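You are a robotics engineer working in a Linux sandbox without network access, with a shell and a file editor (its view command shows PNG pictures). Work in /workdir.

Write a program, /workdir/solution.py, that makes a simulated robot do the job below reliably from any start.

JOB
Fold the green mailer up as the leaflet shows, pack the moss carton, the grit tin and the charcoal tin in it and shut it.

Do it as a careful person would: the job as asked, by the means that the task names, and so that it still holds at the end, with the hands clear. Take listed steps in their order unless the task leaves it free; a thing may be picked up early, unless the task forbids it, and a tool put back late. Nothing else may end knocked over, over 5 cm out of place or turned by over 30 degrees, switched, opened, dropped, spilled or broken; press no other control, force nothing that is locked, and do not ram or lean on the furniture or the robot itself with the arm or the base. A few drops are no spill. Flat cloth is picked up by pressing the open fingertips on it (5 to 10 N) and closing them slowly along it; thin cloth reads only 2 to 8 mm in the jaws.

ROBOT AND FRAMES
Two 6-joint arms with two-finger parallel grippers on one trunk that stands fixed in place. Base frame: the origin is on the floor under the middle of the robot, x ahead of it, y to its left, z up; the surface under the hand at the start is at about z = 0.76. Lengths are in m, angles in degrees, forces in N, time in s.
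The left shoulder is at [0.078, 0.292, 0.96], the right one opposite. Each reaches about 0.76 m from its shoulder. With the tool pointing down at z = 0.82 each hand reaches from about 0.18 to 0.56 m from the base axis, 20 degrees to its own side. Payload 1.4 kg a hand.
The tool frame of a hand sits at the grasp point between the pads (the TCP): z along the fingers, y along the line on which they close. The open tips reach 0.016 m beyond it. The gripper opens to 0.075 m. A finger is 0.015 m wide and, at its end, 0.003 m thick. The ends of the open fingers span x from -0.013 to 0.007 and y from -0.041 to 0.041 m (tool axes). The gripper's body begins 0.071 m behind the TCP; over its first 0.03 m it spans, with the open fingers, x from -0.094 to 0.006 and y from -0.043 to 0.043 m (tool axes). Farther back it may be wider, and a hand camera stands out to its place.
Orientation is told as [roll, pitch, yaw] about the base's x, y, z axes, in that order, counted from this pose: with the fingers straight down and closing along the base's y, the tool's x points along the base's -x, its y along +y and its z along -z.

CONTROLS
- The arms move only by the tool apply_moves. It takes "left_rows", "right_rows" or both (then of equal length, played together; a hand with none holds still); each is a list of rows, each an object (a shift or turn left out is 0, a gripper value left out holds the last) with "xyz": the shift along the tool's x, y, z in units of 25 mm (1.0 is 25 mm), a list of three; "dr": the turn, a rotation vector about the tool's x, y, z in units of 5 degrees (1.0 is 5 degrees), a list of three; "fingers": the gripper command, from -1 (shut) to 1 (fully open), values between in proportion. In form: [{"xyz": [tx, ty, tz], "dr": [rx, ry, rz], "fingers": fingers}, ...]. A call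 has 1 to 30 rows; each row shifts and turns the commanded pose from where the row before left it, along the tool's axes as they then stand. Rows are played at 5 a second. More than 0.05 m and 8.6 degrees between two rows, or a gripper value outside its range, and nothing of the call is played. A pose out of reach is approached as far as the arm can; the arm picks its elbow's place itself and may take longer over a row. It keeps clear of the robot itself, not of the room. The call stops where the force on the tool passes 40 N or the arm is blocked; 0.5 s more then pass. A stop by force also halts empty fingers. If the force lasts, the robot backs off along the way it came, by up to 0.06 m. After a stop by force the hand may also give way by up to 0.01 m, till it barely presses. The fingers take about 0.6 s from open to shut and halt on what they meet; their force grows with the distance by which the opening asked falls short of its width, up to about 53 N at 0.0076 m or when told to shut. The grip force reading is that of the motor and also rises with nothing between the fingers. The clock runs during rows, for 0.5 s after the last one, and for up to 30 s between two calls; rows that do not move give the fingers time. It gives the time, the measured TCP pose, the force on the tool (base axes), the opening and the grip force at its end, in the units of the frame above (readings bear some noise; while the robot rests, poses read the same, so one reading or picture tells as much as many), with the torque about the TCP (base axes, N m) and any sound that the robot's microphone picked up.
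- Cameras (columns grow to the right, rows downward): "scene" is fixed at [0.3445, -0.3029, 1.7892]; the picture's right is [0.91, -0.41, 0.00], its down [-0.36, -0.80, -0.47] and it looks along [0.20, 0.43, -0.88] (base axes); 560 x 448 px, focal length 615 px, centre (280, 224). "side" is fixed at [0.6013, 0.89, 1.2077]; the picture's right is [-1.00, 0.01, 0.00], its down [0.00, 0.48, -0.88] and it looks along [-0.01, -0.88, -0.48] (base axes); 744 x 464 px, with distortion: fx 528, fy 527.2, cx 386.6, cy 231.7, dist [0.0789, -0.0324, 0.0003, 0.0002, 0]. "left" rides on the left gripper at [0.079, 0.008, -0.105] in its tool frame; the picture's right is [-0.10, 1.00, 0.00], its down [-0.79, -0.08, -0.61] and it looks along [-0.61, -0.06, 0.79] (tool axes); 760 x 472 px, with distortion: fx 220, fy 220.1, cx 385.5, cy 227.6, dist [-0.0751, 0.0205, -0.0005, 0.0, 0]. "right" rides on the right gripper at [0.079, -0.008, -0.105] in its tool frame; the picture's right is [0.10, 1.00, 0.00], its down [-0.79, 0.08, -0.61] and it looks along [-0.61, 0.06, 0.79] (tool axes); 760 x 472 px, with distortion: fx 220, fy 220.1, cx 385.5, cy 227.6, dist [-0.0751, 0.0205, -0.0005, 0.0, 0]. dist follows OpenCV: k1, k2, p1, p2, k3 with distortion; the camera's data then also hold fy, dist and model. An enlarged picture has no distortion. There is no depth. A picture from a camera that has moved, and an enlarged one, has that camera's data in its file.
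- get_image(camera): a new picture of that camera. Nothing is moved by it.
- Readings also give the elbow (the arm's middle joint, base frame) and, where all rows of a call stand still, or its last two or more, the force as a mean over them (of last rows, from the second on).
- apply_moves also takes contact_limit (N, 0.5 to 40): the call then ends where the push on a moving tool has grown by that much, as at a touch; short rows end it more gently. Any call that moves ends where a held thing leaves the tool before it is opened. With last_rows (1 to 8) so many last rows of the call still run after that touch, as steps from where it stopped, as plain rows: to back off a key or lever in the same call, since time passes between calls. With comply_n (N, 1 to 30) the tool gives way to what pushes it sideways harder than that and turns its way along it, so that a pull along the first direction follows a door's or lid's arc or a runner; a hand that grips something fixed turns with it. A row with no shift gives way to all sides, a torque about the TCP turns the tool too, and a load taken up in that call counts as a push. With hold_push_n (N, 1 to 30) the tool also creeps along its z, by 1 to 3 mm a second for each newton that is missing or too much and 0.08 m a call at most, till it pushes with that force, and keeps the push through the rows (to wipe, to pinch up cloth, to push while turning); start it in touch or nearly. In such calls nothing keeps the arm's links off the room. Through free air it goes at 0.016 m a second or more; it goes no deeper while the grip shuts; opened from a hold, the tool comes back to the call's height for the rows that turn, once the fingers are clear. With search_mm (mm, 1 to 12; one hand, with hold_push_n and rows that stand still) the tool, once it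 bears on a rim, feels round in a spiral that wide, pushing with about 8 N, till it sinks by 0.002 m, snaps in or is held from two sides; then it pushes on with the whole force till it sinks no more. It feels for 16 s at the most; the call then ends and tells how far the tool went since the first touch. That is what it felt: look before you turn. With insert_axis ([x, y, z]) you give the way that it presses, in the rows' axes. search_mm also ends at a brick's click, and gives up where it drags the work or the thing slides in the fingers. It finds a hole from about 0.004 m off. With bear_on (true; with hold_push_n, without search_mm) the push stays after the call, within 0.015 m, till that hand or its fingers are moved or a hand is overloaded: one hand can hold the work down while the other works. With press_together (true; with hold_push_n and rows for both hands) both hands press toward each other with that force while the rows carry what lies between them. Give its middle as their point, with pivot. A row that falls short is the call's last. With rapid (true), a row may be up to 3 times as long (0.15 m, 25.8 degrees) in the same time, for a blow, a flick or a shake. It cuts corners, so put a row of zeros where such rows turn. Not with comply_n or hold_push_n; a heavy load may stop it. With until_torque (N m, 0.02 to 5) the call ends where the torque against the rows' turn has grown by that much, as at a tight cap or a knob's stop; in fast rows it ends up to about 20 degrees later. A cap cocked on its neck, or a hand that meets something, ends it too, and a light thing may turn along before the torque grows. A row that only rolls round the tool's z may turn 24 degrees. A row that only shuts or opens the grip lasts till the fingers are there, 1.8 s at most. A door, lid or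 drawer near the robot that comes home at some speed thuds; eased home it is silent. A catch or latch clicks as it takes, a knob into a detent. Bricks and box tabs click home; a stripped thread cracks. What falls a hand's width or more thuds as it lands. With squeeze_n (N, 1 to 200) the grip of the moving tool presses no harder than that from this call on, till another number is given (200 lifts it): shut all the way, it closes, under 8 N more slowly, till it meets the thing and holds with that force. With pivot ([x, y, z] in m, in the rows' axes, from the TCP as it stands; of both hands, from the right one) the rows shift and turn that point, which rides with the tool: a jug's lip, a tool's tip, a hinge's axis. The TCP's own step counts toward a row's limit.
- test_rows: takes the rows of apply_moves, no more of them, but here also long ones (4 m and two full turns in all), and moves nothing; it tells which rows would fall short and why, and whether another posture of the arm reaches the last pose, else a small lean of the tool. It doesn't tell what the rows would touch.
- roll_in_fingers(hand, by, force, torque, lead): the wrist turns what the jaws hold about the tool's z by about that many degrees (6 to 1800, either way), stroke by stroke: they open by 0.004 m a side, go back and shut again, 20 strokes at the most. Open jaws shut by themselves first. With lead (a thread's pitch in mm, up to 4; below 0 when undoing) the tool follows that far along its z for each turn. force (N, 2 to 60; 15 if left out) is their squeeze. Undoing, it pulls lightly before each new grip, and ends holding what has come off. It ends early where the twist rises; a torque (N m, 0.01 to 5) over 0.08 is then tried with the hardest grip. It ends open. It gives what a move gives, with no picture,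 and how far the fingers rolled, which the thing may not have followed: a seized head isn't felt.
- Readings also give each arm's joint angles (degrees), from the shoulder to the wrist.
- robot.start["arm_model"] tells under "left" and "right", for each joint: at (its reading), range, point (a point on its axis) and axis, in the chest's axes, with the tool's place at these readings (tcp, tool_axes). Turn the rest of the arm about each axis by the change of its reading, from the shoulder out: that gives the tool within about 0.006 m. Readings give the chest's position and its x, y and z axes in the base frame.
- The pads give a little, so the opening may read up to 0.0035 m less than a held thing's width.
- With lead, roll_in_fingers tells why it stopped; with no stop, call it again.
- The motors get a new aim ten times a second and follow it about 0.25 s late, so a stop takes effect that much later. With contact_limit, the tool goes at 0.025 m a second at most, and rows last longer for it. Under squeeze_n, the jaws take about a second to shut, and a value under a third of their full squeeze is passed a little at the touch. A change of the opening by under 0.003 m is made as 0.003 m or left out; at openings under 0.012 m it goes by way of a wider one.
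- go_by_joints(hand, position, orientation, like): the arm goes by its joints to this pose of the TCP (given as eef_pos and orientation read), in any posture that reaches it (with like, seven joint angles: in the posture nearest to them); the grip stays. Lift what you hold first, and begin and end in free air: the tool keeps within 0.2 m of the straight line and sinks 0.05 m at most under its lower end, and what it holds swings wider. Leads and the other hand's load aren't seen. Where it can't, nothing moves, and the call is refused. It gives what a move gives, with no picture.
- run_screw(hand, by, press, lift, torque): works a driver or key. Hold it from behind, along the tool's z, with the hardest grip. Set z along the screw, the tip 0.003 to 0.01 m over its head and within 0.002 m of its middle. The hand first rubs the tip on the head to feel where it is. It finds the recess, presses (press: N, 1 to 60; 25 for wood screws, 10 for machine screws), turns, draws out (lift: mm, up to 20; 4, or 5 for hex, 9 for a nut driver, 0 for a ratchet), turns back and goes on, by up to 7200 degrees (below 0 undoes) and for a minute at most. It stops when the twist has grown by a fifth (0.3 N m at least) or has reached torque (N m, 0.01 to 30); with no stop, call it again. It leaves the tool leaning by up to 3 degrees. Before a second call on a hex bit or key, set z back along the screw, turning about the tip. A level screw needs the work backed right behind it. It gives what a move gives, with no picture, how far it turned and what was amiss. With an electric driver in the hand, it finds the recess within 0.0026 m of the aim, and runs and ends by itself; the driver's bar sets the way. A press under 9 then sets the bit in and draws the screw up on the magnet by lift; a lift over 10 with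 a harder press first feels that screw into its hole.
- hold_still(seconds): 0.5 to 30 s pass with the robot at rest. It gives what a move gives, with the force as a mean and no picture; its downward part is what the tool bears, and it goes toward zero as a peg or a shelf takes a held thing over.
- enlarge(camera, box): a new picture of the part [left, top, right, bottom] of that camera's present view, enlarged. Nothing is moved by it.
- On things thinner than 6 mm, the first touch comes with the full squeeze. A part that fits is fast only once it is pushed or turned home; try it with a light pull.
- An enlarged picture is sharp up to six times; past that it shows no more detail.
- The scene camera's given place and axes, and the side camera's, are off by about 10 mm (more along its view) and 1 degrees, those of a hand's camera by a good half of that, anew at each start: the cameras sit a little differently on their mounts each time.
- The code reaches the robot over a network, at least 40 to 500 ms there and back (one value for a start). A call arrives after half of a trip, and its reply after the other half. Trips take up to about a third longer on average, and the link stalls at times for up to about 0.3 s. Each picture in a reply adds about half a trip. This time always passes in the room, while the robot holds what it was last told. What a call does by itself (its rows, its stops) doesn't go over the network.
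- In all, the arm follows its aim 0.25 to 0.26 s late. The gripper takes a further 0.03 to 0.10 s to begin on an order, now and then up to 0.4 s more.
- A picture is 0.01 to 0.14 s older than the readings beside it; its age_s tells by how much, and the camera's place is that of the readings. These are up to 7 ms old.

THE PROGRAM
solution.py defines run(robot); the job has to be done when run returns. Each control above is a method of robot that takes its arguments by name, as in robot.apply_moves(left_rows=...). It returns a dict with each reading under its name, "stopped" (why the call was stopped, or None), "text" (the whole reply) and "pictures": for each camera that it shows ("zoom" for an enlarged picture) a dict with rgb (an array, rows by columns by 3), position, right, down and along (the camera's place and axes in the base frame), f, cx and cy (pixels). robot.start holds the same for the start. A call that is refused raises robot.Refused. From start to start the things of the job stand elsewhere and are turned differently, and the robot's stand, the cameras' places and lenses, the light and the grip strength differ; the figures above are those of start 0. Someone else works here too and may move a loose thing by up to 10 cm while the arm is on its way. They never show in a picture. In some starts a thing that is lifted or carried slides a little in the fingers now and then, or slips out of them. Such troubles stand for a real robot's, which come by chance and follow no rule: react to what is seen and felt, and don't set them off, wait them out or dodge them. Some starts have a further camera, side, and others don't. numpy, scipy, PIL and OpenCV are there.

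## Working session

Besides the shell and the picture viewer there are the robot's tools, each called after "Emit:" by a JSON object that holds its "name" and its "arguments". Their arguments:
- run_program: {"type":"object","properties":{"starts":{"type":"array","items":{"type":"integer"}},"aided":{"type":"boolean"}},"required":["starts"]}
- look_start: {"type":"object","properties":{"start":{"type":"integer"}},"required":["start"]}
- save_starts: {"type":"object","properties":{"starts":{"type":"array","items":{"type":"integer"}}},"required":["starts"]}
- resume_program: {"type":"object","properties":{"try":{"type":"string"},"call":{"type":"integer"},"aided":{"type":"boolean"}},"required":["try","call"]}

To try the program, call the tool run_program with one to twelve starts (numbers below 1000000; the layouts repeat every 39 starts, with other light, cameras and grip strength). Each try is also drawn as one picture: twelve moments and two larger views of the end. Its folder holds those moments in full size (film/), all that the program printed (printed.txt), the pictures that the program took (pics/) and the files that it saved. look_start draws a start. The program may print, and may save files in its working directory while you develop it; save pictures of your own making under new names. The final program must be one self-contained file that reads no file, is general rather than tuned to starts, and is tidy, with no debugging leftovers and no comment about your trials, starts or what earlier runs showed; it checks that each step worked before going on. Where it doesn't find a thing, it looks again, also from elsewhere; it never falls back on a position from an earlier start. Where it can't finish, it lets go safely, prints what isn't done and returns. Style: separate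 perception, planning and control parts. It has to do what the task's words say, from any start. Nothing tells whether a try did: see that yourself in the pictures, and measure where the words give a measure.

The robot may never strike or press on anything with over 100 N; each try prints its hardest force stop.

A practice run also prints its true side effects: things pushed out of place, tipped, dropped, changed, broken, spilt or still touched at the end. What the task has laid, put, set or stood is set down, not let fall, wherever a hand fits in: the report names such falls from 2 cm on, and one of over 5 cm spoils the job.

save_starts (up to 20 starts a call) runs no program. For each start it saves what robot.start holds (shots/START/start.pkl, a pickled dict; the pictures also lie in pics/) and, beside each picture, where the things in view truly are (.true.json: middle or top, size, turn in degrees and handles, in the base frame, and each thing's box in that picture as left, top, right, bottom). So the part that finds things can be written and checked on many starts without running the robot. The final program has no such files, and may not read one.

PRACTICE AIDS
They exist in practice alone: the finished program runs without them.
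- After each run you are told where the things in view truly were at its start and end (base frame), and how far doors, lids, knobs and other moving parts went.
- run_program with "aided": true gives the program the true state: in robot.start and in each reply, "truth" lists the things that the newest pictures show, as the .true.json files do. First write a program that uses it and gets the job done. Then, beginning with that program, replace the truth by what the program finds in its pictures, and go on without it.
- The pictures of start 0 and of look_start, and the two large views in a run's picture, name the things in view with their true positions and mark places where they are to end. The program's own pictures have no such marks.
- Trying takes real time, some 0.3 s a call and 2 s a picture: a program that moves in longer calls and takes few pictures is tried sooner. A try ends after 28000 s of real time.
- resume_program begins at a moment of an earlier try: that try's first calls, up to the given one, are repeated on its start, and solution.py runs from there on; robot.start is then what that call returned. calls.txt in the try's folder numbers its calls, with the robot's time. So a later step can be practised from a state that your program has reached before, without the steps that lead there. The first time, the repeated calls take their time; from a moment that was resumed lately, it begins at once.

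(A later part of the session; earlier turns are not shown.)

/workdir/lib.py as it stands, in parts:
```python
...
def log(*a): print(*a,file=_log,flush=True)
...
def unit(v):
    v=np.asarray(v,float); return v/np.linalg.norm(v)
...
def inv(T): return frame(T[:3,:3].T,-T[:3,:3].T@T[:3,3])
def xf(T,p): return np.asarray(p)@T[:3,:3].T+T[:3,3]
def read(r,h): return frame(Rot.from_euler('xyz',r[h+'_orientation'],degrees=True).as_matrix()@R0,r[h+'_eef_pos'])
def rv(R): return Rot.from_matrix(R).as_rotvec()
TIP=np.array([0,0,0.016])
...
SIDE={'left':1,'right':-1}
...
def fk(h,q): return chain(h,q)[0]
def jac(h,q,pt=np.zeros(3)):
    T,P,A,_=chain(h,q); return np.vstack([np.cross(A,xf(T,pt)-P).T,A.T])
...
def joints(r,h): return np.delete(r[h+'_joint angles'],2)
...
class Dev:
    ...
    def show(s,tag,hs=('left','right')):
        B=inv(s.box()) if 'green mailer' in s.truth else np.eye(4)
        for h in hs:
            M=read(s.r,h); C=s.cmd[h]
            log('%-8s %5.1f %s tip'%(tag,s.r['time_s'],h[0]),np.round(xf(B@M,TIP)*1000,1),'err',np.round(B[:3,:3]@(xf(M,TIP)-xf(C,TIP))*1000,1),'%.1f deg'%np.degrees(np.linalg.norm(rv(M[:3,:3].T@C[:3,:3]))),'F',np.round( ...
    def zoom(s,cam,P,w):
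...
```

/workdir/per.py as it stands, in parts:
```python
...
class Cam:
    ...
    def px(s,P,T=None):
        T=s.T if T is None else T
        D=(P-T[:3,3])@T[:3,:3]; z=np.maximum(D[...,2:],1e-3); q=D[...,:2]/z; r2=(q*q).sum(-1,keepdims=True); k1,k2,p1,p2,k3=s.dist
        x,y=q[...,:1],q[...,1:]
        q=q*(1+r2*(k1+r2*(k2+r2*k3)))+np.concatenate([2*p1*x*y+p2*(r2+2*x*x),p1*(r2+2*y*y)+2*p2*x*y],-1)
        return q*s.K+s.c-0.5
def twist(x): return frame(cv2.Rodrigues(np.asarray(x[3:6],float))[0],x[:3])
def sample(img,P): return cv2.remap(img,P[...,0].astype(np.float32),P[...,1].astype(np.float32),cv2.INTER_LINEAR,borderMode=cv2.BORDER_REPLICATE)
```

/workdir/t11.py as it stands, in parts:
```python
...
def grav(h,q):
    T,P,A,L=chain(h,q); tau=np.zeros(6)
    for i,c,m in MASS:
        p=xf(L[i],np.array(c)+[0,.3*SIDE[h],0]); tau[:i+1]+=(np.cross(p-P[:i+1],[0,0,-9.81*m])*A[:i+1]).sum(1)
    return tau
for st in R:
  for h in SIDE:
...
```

View /workdir/v/a.png

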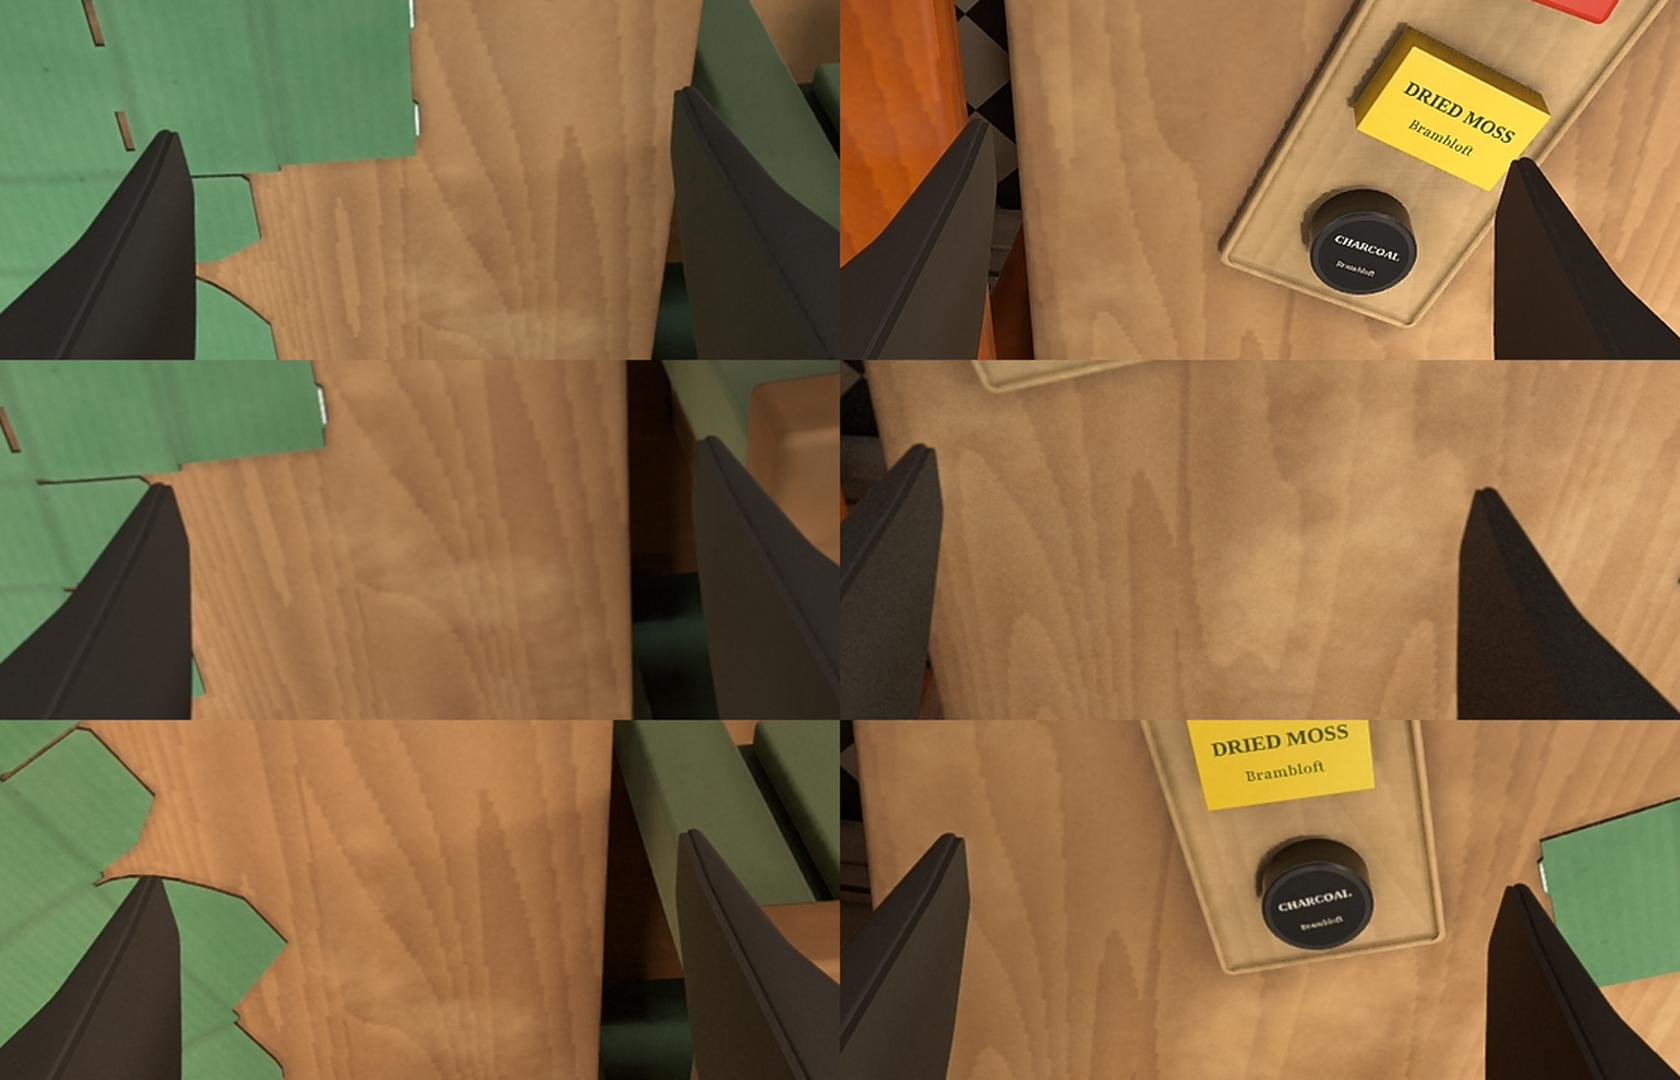

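```bash
cd /workdir && cat > t12.py <<'E'
exec(open('lib.py').read()); exec(open('per.py').read())
import pickle
from scipy.optimize import least_squares
V=[]
for si,st in enumerate((9,22,4)):
    tr,out=pickle.load(open(f'runs/017_start{st}/cal.pkl','rb'))
    for o in out:
        if o['kind']=='fzoom':
            c=Cam(o['pic']); h=o['h']; c.X=inv(read(o['r'],h))@c.T; c.op=o['r'][h+'_opening']; c.k=2*si+(h=='right')
            c.L=np.log(cv2.GaussianBlur(c.rgb.astype(np.float32),(0,0),1).max(2)+60); V.append(c)
X0=np.array([[-.9,5.3,-3.6,.5,.1,0],[-1,-3.8,2.6,-.3,.7,.6],[-.3,2.3,4.5,-.6,-.3,0],[6.3,.7,6.8,-.9,.5,.1],[2.5,-1.9,1.6,-.4,-.6,-.5],[3.2,-1.7,6.9,.3,.3,-.1]])
# polyline: outer far, outer knee, outer tip, inner tip, inner -x corner, slanted far
F0=np.array([[6.5,20,-45],[6.5,6,-5],[6.5,2.6,16],[6.5,0,16],[-6,0,16],[-35,1,-17.]])
FS=np.array([[.01,3,.01],[.01,3,5],[.01,1,.5],[.01,1,.01],[3,1,.01],[5,2,.01]])
def pts(F,c):
    out=[]
    for s in(1,-1):
        for i,n in enumerate((14,10,2,5,10)):
            if i>=3 and c.op<.03: continue
            if i==4 and c.op<.07: continue
            for t in (np.arange(n)+1)/(n+1):
                p=(F[i]*(1-t)+F[i+1]*t)/1000; d=unit(F[i+1]-F[i]); out.append([*(p*[1,s,1]+[0,s*c.op/2,0]),*(d*[1,s,1]),s])
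    return np.array(out)
def unpack(x): return F0+x[:18].reshape(6,3)*FS, X0+x[18:].reshape(6,6)*[1.5,2,2,.2,.2,.5]
cam=lambda c,X: c.X@twist(np.r_[X[c.k,:3]/1000,np.radians(X[c.k,3:])])
x=np.zeros(54)
for R in (16,10,6,4,3):
    F,X=unpack(x); M=[]
    for c in V:
        P=pts(F,c); T=cam(c,X); p=c.px(P[:,:3],T); t=c.px(P[:,:3]+P[:,3:6]*1e-3,T)-p; n=np.c_[-t[:,1],t[:,0]]*P[:,6:]; n/=np.linalg.norm(n,axis=1)[:,None]
        s=np.arange(-R-2,R+2.1,.5); g=sample(c.L,p[:,None]+n[:,None]*s[None,:,None]); dg=g[:,4:]-g[:,:-4]; j=(dg*np.exp(-(s[2:-2]/R/2)**2)).argmax(1)
        M.append((p+n*s[2:-2][j][:,None],n,dg.max(1)>.12))
    def f(x):
        F,X=unpack(x); return np.concatenate([((c.px(pts(F,c)[:,:3],cam(c,X))-q)*n).sum(1)[ok] for c,(q,n,ok) in zip(V,M)]+[x])
    so=least_squares(f,x,loss='soft_l1',f_scale=.7,max_nfev=6); x=so.x; print(R,np.median(abs(so.fun[:-54])),len(so.fun))
F,X=unpack(x); print(np.round(F,2)); print(np.round(X,1)); print(np.round(X-X0,1))
ims=[]
for c in V[:6]:
    im=cv2.resize(c.rgb,None,fx=2,fy=2,interpolation=cv2.INTER_CUBIC)
    for p in c.px(pts(F,c)[:,:3],cam(c,X)): cv2.circle(im,tuple(np.round(2*p+.5).astype(int).tolist()),1,(255,0,255),-1)
    ims.append(im[100:500,300:1200])
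cv2.imwrite('v/a.png',np.hstack([np.vstack(ims[:3]),np.vstack(ims[3:])])[...,::-1])
E
time python3 t12.py
```

```text
16 0.8779319698786594 1152
10 0.7485963941934155 1117
6 0.5764259773159183 1114
4 0.5870428923065021 1106
3 0.5536759682783702 1102
[[  6.5   20.27 -45.  ]
 [  6.5    6.38 -11.52]
 [  6.5    1.81  15.29]
 [  6.5   -0.66  16.  ]
 [ -7.31  -0.54  16.  ]
 [-33.41  -0.09 -17.  ]]
[[-1.9  5.9  0.5  1.1  0.4 -0.4]
 [-1.2 -2.1  5.7  0.3  0.9  0.5]
 [-0.2  3.7  7.   0.  -0.4 -0.1]
 [ 7.7  1.  10.9  0.1  0.   0.5]
 [ 4.1 -0.4  5.3  0.4 -1.  -0. ]
 [ 3.  -1.6 11.6  1.   0.3 -0.2]]
[[-1.   0.6  4.1  0.6  0.3 -0.4]
 [-0.2  1.7  3.1  0.6  0.2 -0.1]
 [ 0.1  1.4  2.5  0.6 -0.1 -0.1]
 [ 1.4  0.3  4.1  1.  -0.5  0.4]
 [ 1.6  1.5  3.7  0.8 -0.4  0.5]
 [-0.2  0.1  4.7  0.7  0.  -0.1]]
real	0m16.560s
user	0m18.320s
sys	0m0.260s
```

```bash
cd /workdir && cat > t13.py <<'E'
src=open('t11.py').read(); exec(src[:src.index('for st in R:')])
XF={'left':[-1.9,5.9,.5,1.1,.4,-.4],'right':[-1.2,-2.1,5.7,.3,.9,.5]}
SAG=np.array([.06,.06,.08,.3,.3,.3]); cal={}
tw=lambda x:twist(np.r_[np.array(x[:3])/1000,np.radians(x[3:6])])
for h in SIDE:
    D=[d for d in R[9] if d[0]==h]; Q=[joints(d[1],h) for d in D]; M=[read(d[1],h) for d in D]; G=np.array([grav(h,q) for q in Q]); X=inv(M[0])@D[0][2]
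    def res(x):
        out=[]
        for d,q,m,g in zip(D,Q,M,G):
            C=fk(h,q+x[6:12]+SAG*g)@inv(fk(h,q))@m@X@tw(x); E=inv(d[3])@C; tip=xf(inv(X),TIP)
            out.append(np.r_[1000*(xf(C,tip)-xf(d[3],tip)),np.degrees(rv(E[:3,:3]))*3])
        return np.array(out)
    so=least_squares(lambda x:np.r_[res(x).ravel(),.6*x/np.r_[[5]*3,[.7]*3,[3]*6]],np.zeros(12)); x=so.x; print(h,np.round(x,1),np.round(np.sqrt(np.diag(np.linalg.inv(so.jac.T@so.jac)))*.7,1)); cal[h]=(x,X)
def recs(f):
    f=open(f,'rb');o=[]
    while 1:
        try:o.append(pickle.load(f))
        except EOFError: return o
for run,i,h in (('016',1,'right'),('016',2,'right'),('016',4,'left'),('016',5,'left'),('016',6,'left'),('015',1,'right'),('015',2,'right'),('015',6,'left'),('014',1,'right')):
    r=recs(f'runs/{run}_start9/rec.pkl')[i][1]; q=joints(r,h); x,X=cal[h]; F=np.array(r.get(h+'_mean force',r[h+'_wrist_force']))
    tau=jac(h,q,TIP)[:3].T@F
    T=fk(h,q+x[6:12]+SAG*(grav(h,q)+tau))@inv(fk(h,q))@read(r,h); T2=T@X@tw(x)@inv(X@tw(XF[h])); op=r[h+'_opening']
    C=np.array([[a,s*(op/2+b),.016] for a in(-.007,.0065) for s in(1,-1) for b in(0,.0025)])
    print(run,i,h,F,'regress',np.round(1000*(xf(T,C)[:,2]-.72).reshape(2,2,2).min((0,2)),1),'finger',np.round(1000*(xf(T2,C)[:,2]-.72).reshape(2,2,2).min((0,2)),1))
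E
python3 t13.py
```

```text
left [-1.   6.  -6.7  0.2  0.2 -0.3  0.4 -2.5  2.8 -4.7 -0.1  2.2] [1.7 0.4 0.4 0.1 0.5 0.6 0.  0.1 0.1 0.1 0.1 0.8]
right [-1.  -4.2  3.5 -0.3  0.7  0.6  0.5 -0.8 -0.1 -0.2  1.5  0.4] [1.7 0.4 0.5 0.1 0.5 0.6 0.  0.1 0.2 0.1 0.1 0.8]
016 1 right [-0.9  -0.64  1.84] regress [5.1 4.2] finger [5.2 4.3]
016 2 right [-1.3  -2.34 16.68] regress [6.5 5.6] finger [6.6 5.7]
016 4 left [-0.07  0.07  4.05] regress [ 1.4 12. ] finger [ 7.6 18.3]
016 5 left [3.23 3.02 0.74] regress [ 1.3 11.5] finger [ 7.5 17.8]
016 6 left [1.76 2.67 0.76] regress [ 0.7 11.6] finger [ 6.8 17.8]
015 1 right [-4.48 -2.95  2.11] regress [3. 2.] finger [3.3 2.3]
015 2 right [-0.87 -0.3   7.06] regress [4.4 3.4] finger [4.7 3.7]
015 6 left [-0.83  0.59  2.99] regress [ 3.8 -3.7] finger [10.2  2.9]
014 1 right [-3.35 -2.27  1.93] regress [3.8 2.8] finger [4.1 3.1]
```

```bash
cd /workdir && cat > t14.py <<'E'
src=open('t11.py').read(); exec(src[:src.index('for st in R:')])
XF=np.array([[-1.9,5.9,.5,1.1,.4,-.4],[-1.2,-2.1,5.7,.3,.9,.5],[-.2,3.7,7,0,-.4,-.1],[7.7,1,10.9,.1,0,.5],[4.1,-.4,5.3,.4,-1,0],[3,-1.6,11.6,1,.3,-.2]])
SAG=np.array([.06,.06,.08,.3,.3,.3]); k=0
tw=lambda x:twist(np.r_[np.array(x[:3])/1000,np.radians(x[3:6])])
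for st in R:
 for h in SIDE:
    D=[d for d in R[st] if d[0]==h]; Q=[joints(d[1],h) for d in D]; M=[read(d[1],h) for d in D]; G=np.array([grav(h,q) for q in Q]); X=inv(M[0])@D[0][2]; B=D[0][4]
    dQ=np.sign(np.diff(np.r_[[Q[0]],Q],axis=0)); K=[inv(fk(h,q))@m for q,m in zip(Q,M)]
    def res(x):
        out=[]
        for d,q,m,g,dq in zip(D,Q,K,G,dQ):
            C=B@tw(x[12:])@inv(B)@fk(h,q+x[6:12]+SAG*g-dq*[.13,0,0,0,0,0])@m@X@tw(x); E=inv(d[3])@C; tip=xf(inv(X),TIP)
            out.append(np.r_[1000*(xf(C,tip)-xf(d[3],tip)),np.degrees(rv(E[:3,:3]))*3])
        return np.array(out)
    for base in ([.5,.5,.01,.01,.01,.4],[10,10,10,2,2,2]):
        so=least_squares(lambda x:np.r_[res(x).ravel(),.6*x/np.r_[[5]*3,[.7]*3,[3]*6,base]],np.zeros(18)); x=so.x
        print(st,h[0],'rms',np.round(res(x).std(0).mean(),2),'X',np.round(x[:6],1),'dq',np.round(x[6:12],1),'base',np.round(x[12:],1),'dXz %.1f'%(XF[k,2]-x[2]))
    k+=1
print(np.round(np.array([np.r_[1000*m[:3,3],np.degrees(rv(m[:3,:3]))] for m in K[:5]]),2))
E
python3 t14.py
```

```text
9 l rms 0.84 X [-0.6  6.5 -5.8  0.4  0.1 -0.3] dq [ 0.6 -1.5  1.  -4.  -0.3  1.6] base [-6.2  2.3  0.  -0.  -0.   1. ] dXz 6.3
9 l rms 0.3 X [-0.8  6.  -4.1  0.5  0.1 -0. ] dq [ 0.3 -0.4 -1.2 -3.  -0.3  1.9] base [-14.7   3.1  -0.1  -0.1  -0.2   0.7] dXz 4.6
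9 r rms 0.46 X [-0.6 -3.3  1.8 -0.3  0.7  0.6] dq [ 0.4 -0.4 -0.4 -0.3  1.6  0.6] base [ 0.  -0.  -0.  -0.  -0.   0.3] dXz 3.9
9 r rms 0.37 X [-0.8 -2.6  0.8 -0.3  0.7  0.6] dq [ 0.3 -0.8 -0.4  0.1  1.3  0.8] base [ 1.2  0.3 -4.4 -0.3 -0.3  0.4] dXz 4.9
22 l rms 0.43 X [-0.3  2.8  4.  -0.6 -0.3 -0. ] dq [ 0.4 -1.   0.2 -1.3  0.2 -3. ] base [-0.9  0.3 -0.  -0.  -0.   0.8] dXz 3.0
22 l rms 0.41 X [-0.3  3.1  3.9 -0.6 -0.3 -0. ] dq [ 0.1 -0.8 -0.1 -1.1  0.1 -3. ] base [-2.  -1.2 -0.1  0.  -0.2  0.5] dXz 3.1
22 r rms 0.75 X [ 6.2  0.2  6.4 -0.9  0.5  0.1] dq [ 0.8 -1.2  0.6 -3.  -0.4  0.9] base [-3.1 -3.9 -0.   0.  -0.  -0.8] dXz 4.5
22 r rms 0.47 X [ 6.3  0.9  6.6 -0.8  0.5  0.1] dq [ 0.4 -0.1 -0.7 -2.5 -0.6  1.1] base [-6.1 -5.1  2.1  0.1 -0.6 -0.4] dXz 4.3
4 l rms 0.71 X [ 2.4 -1.3  0.8 -0.4 -0.5 -0.6] dq [-0.1 -1.3  0.9 -1.8 -0.  -0. ] base [-0.6  1.1 -0.  -0.  -0.   0.1] dXz 4.5
4 l rms 0.48 X [ 2.5 -0.8  0.9 -0.3 -0.5 -0.6] dq [-0.2  0.1  0.  -1.4 -0.3  0.2] base [ 0.6  0.3  6.  -0.7 -1.  -0.1] dXz 4.4
4 r rms 0.93 X [ 2.9 -0.9  6.6  0.1  0.3 -0.1] dq [ 1.  -0.7  0.  -3.  -0.1 -4.8] base [-4.5 -1.  -0.  -0.  -0.  -1.1] dXz 5.0
4 r rms 0.66 X [ 2.8 -1.3  7.7  0.3  0.3 -0.1] dq [ 0.5  0.8 -1.  -3.1 -0.6 -4.5] base [-7.4  0.3  7.5 -0.5 -0.8 -0.6] dXz 3.9
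[[ 0.29  0.37 -0.17 -0.06  0.   -0.03]
 [ 0.38  0.04  0.22  0.    0.01 -0.05]
 [-0.46  0.07  0.01  0.05 -0.    0.08]
 [ 0.29  0.65 -0.15  0.   -0.02 -0.03]
 [ 0.65  0.18  0.07  0.08  0.04 -0.03]]
```

```bash
cd /workdir && python3 - <<'E'
s=open('t12.py').read()
s=s.replace(s[s.index('X0=np.array'):s.index('# polyline')],"X0=np.array([[-.8,6,-4.1,.5,.1,0],[-.8,-2.6,.8,-.3,.7,.6],[-.3,3.1,3.9,-.6,-.3,0],[6.3,.9,6.6,-.8,.5,.1],[2.5,-.8,.9,-.3,-.5,-.6],[2.8,-1.3,7.7,.3,.3,-.1]])\n")
s=s.replace("FS=np.array([[.01,3,.01],[.01,3,5],[.01,1,.5],[.01,1,.01],[3,1,.01],[5,2,.01]])","FS=np.array([[4,3,.01],[4,3,5],[4,1,4],[4,1,4],[3,1,4],[5,2,.01]])")
s=s.replace("[1.5,2,2,.2,.2,.5]","[1,.15,.15,.03,.3,.4]").replace("loss='soft_l1',f_scale=.7,max_nfev=6","loss='soft_l1',f_scale=1.5,max_nfev=6")
open('t12.py','w').write(s)
E
python3 t12.py
```

```text
16 0.9405725442494992 1159
10 0.7107486880372805 1134
6 0.5874444709271951 1121
4 0.5453141905260355 1120
3 0.5369577845544168 1115
[[  8.77  18.45 -45.  ]
 [  8.29   6.38 -15.55]
 [  7.83   1.77  12.08]
 [  5.69   0.    14.42]
 [ -6.05  -0.01  14.39]
 [-29.23  -0.07 -17.  ]]
[[-2.6  5.9 -4.1  0.5  0.6 -0.3]
 [-0.8 -2.2  1.4 -0.3  0.8  0.4]
 [-0.7  3.4  2.9 -0.6 -0.2  0. ]
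 [ 8.1  0.6  6.6 -0.8 -0.1  0.5]
 [ 3.6 -0.7  1.  -0.3 -0.8  0.1]
 [ 3.3 -1.8  7.6  0.3  0.2 -0.3]]
[[-1.8 -0.1 -0.  -0.   0.5 -0.3]
 [ 0.   0.4  0.6 -0.   0.1 -0.2]
 [-0.4  0.3 -1.  -0.   0.1  0. ]
 [ 1.8 -0.3 -0.   0.  -0.6  0.4]
 [ 1.1  0.1  0.1 -0.  -0.3  0.7]
 [ 0.5 -0.5 -0.1  0.  -0.1 -0.2]]
```

View /workdir/v/a.png

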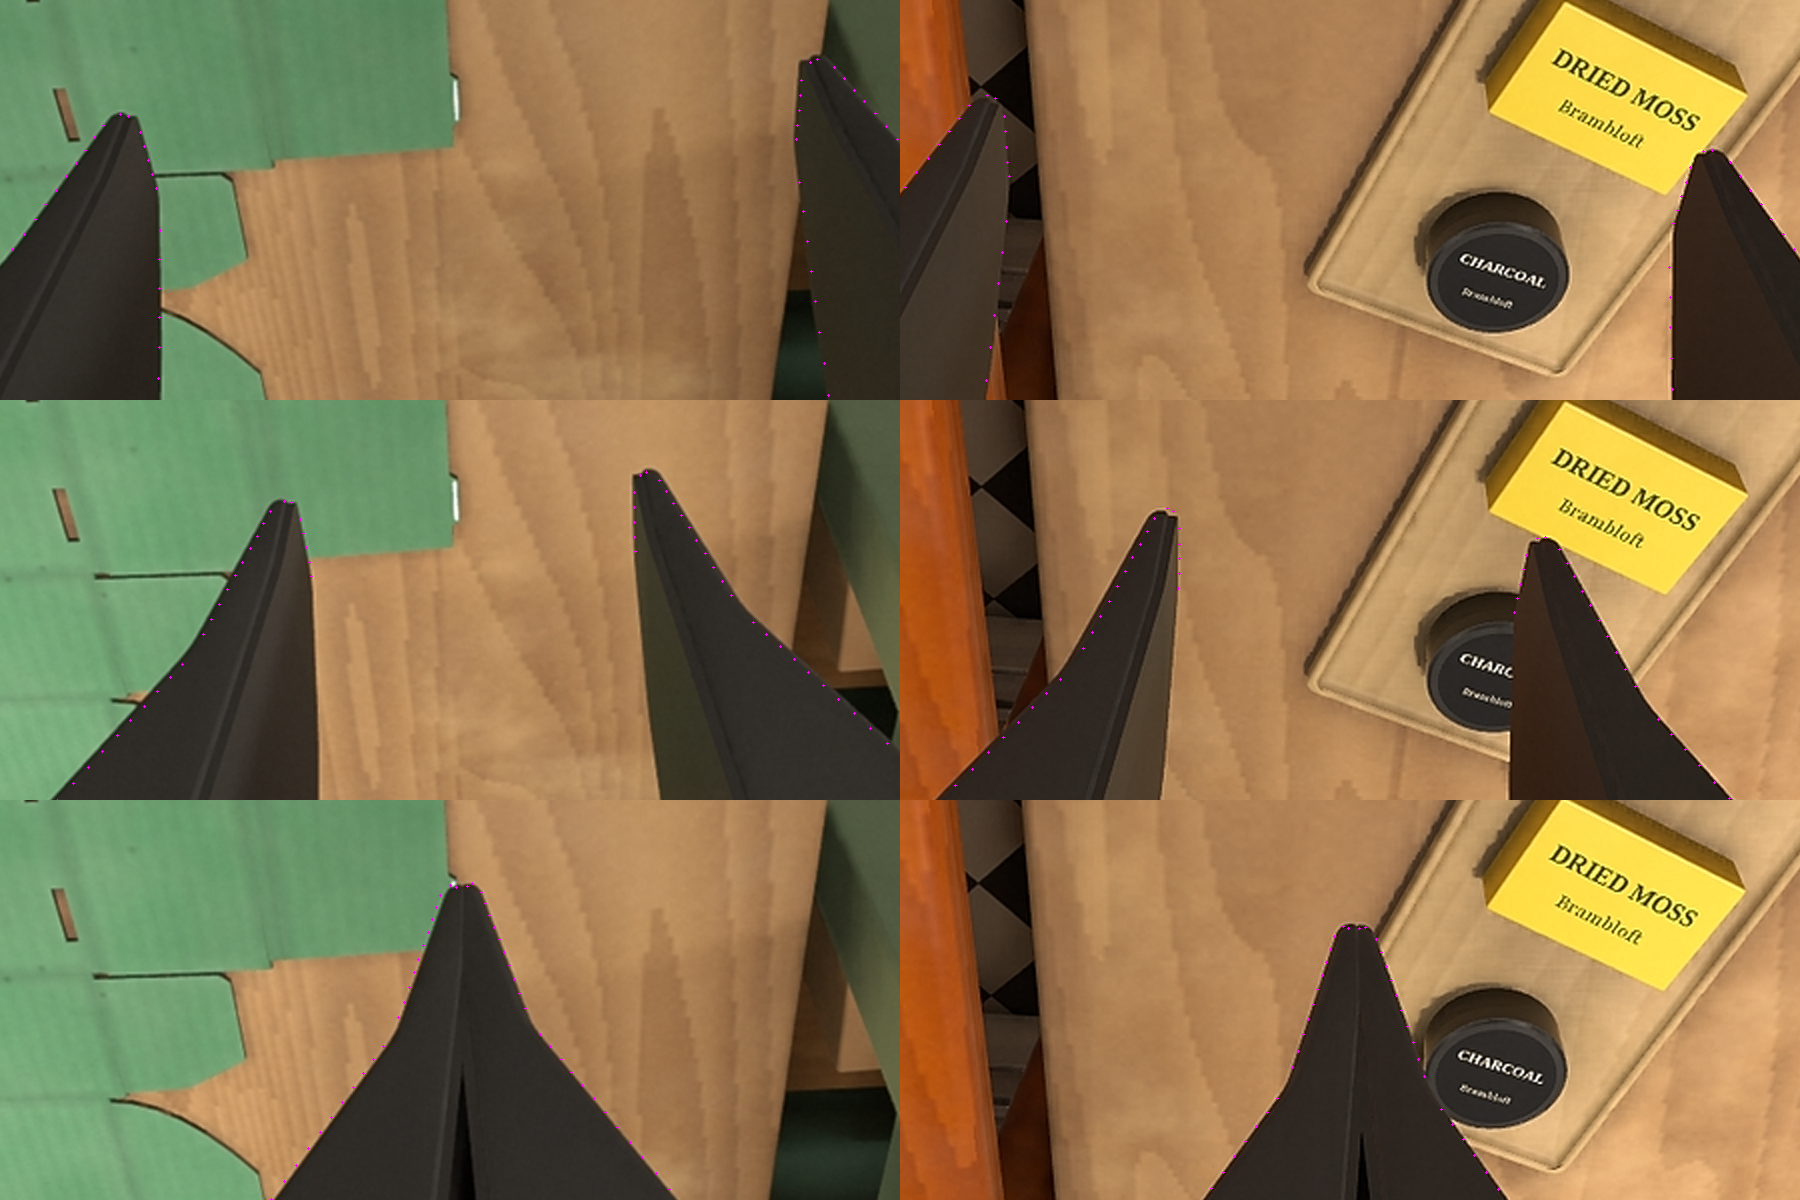

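```bash
cd /workdir
grep -h TXT runs/*/log.txt | sed -e 's/[0-9.]\+/N/g' | sort | uniq -c | sort -rn | head; grep -h STOP runs/*/log.txt | head -3; python3 - <<'E'
import pickle
f=open('runs/016_start9/rec.pkl','rb'); r=pickle.load(f)[1]; print(r['text']); print(list(r))
E
```

```text
     15    TXT stops so far: N
     12    TXT the left forearm leant on something, up to N N
      7    TXT stops so far: N, the hardest at N N
      3    TXT left hand out of reach, approached as far as the arm can: row N (row N: the arm would meet the other arm; short by N m and N degrees)
      1    TXT the right forearm leant on something, up to N N
      1    TXT stopped in row N (left hand): the force on the tool passed its limit at N N (the readings are from after the stop); the commanded pose is now the measured one
      1    TXT stopped in row N (left hand): the arm was blocked; the commanded pose is now the measured one
      1    TXT stopped in row N (left hand): the arm was blocked (forearm on something outside); the commanded pose is now the measured one
      1    TXT right hand out of reach, approached as far as the arm can: row N (row N: the arm would meet the other arm; short by N m and N degrees)
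      1    TXT right hand out of reach, approached as far as the arm can: row N (row N: the arm can't take that pose from this posture; short by N m and N degrees)
STOP stopped in row 11 (left hand): the arm was blocked; the commanded pose is now the measured one
STOP stopped in row 15 (left hand): the arm was blocked (forearm on something outside); the commanded pose is now the measured one
STOP stopped in row 2 (left hand): the force on the tool passed its limit at 40 N (the readings are from after the stop); the commanded pose is now the measured one
time_s: 3.8
left_eef_pos: [0.4123, 0.3639, 0.9382]
left_orientation: [0.2, 0.1, -0.7]
left_wrist_force: [-0.8, -0.7, 0.0]
left_mean force: [0.41, -0.34, 0.33]
left_moment: [-0.01, -0.01, -0.03]
left_opening: 0.03
left_gripper_force: 0.2
left_joint angles: [-9.0, 29.3, 0.0, 77.1, 73.6, 90.2, -9.7]
left_elbow: [0.207, 0.3231, 1.1901]
right_eef_pos: [0.4461, 0.1324, 0.7953]
right_orientation: [23.7, -21.7, 24.3]
right_wrist_force: [0.2, 0.5, 2.2]
right_mean force: [-4.93, -3.97, 0.24]
right_moment: [0.0, 0.06, -0.02]
right_opening: 0.0
right_gripper_force: 40.1
right_joint angles: [42.4, 65.3, 0.0, 50.3, 36.7, 74.0, 17.5]
right_elbow: [0.2519, -0.1251, 1.0699]
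left joints allow a turn about the tool's z of: [110.0, -130.0]
right joints allow a turn about the tool's z of: [100.0, -140.0]
chest position: [-0.0001, -0.0, 0.9599]
chest axes: [[1.0, 0.0, 0.0], [0.0, 1.0, 0.0], [0.0, 0.0, 1.0]]
['stopped', 'text', 'time_s', 'left_eef_pos', 'left_orientation', 'left_wrist_force', 'left_mean force', 'left_moment', 'left_opening', 'left_gripper_force', 'left_joint angles', 'left_elbow', 'right_eef_pos', 'right_orientation', 'right_wrist_force', 'right_mean force', 'right_moment', 'right_opening', 'right_gripper_force', 'right_joint angles', 'right_elbow', "left joints allow a turn about the tool's z of", "right joints allow a turn about the tool's z of", 'chest position', 'chest axes']
```

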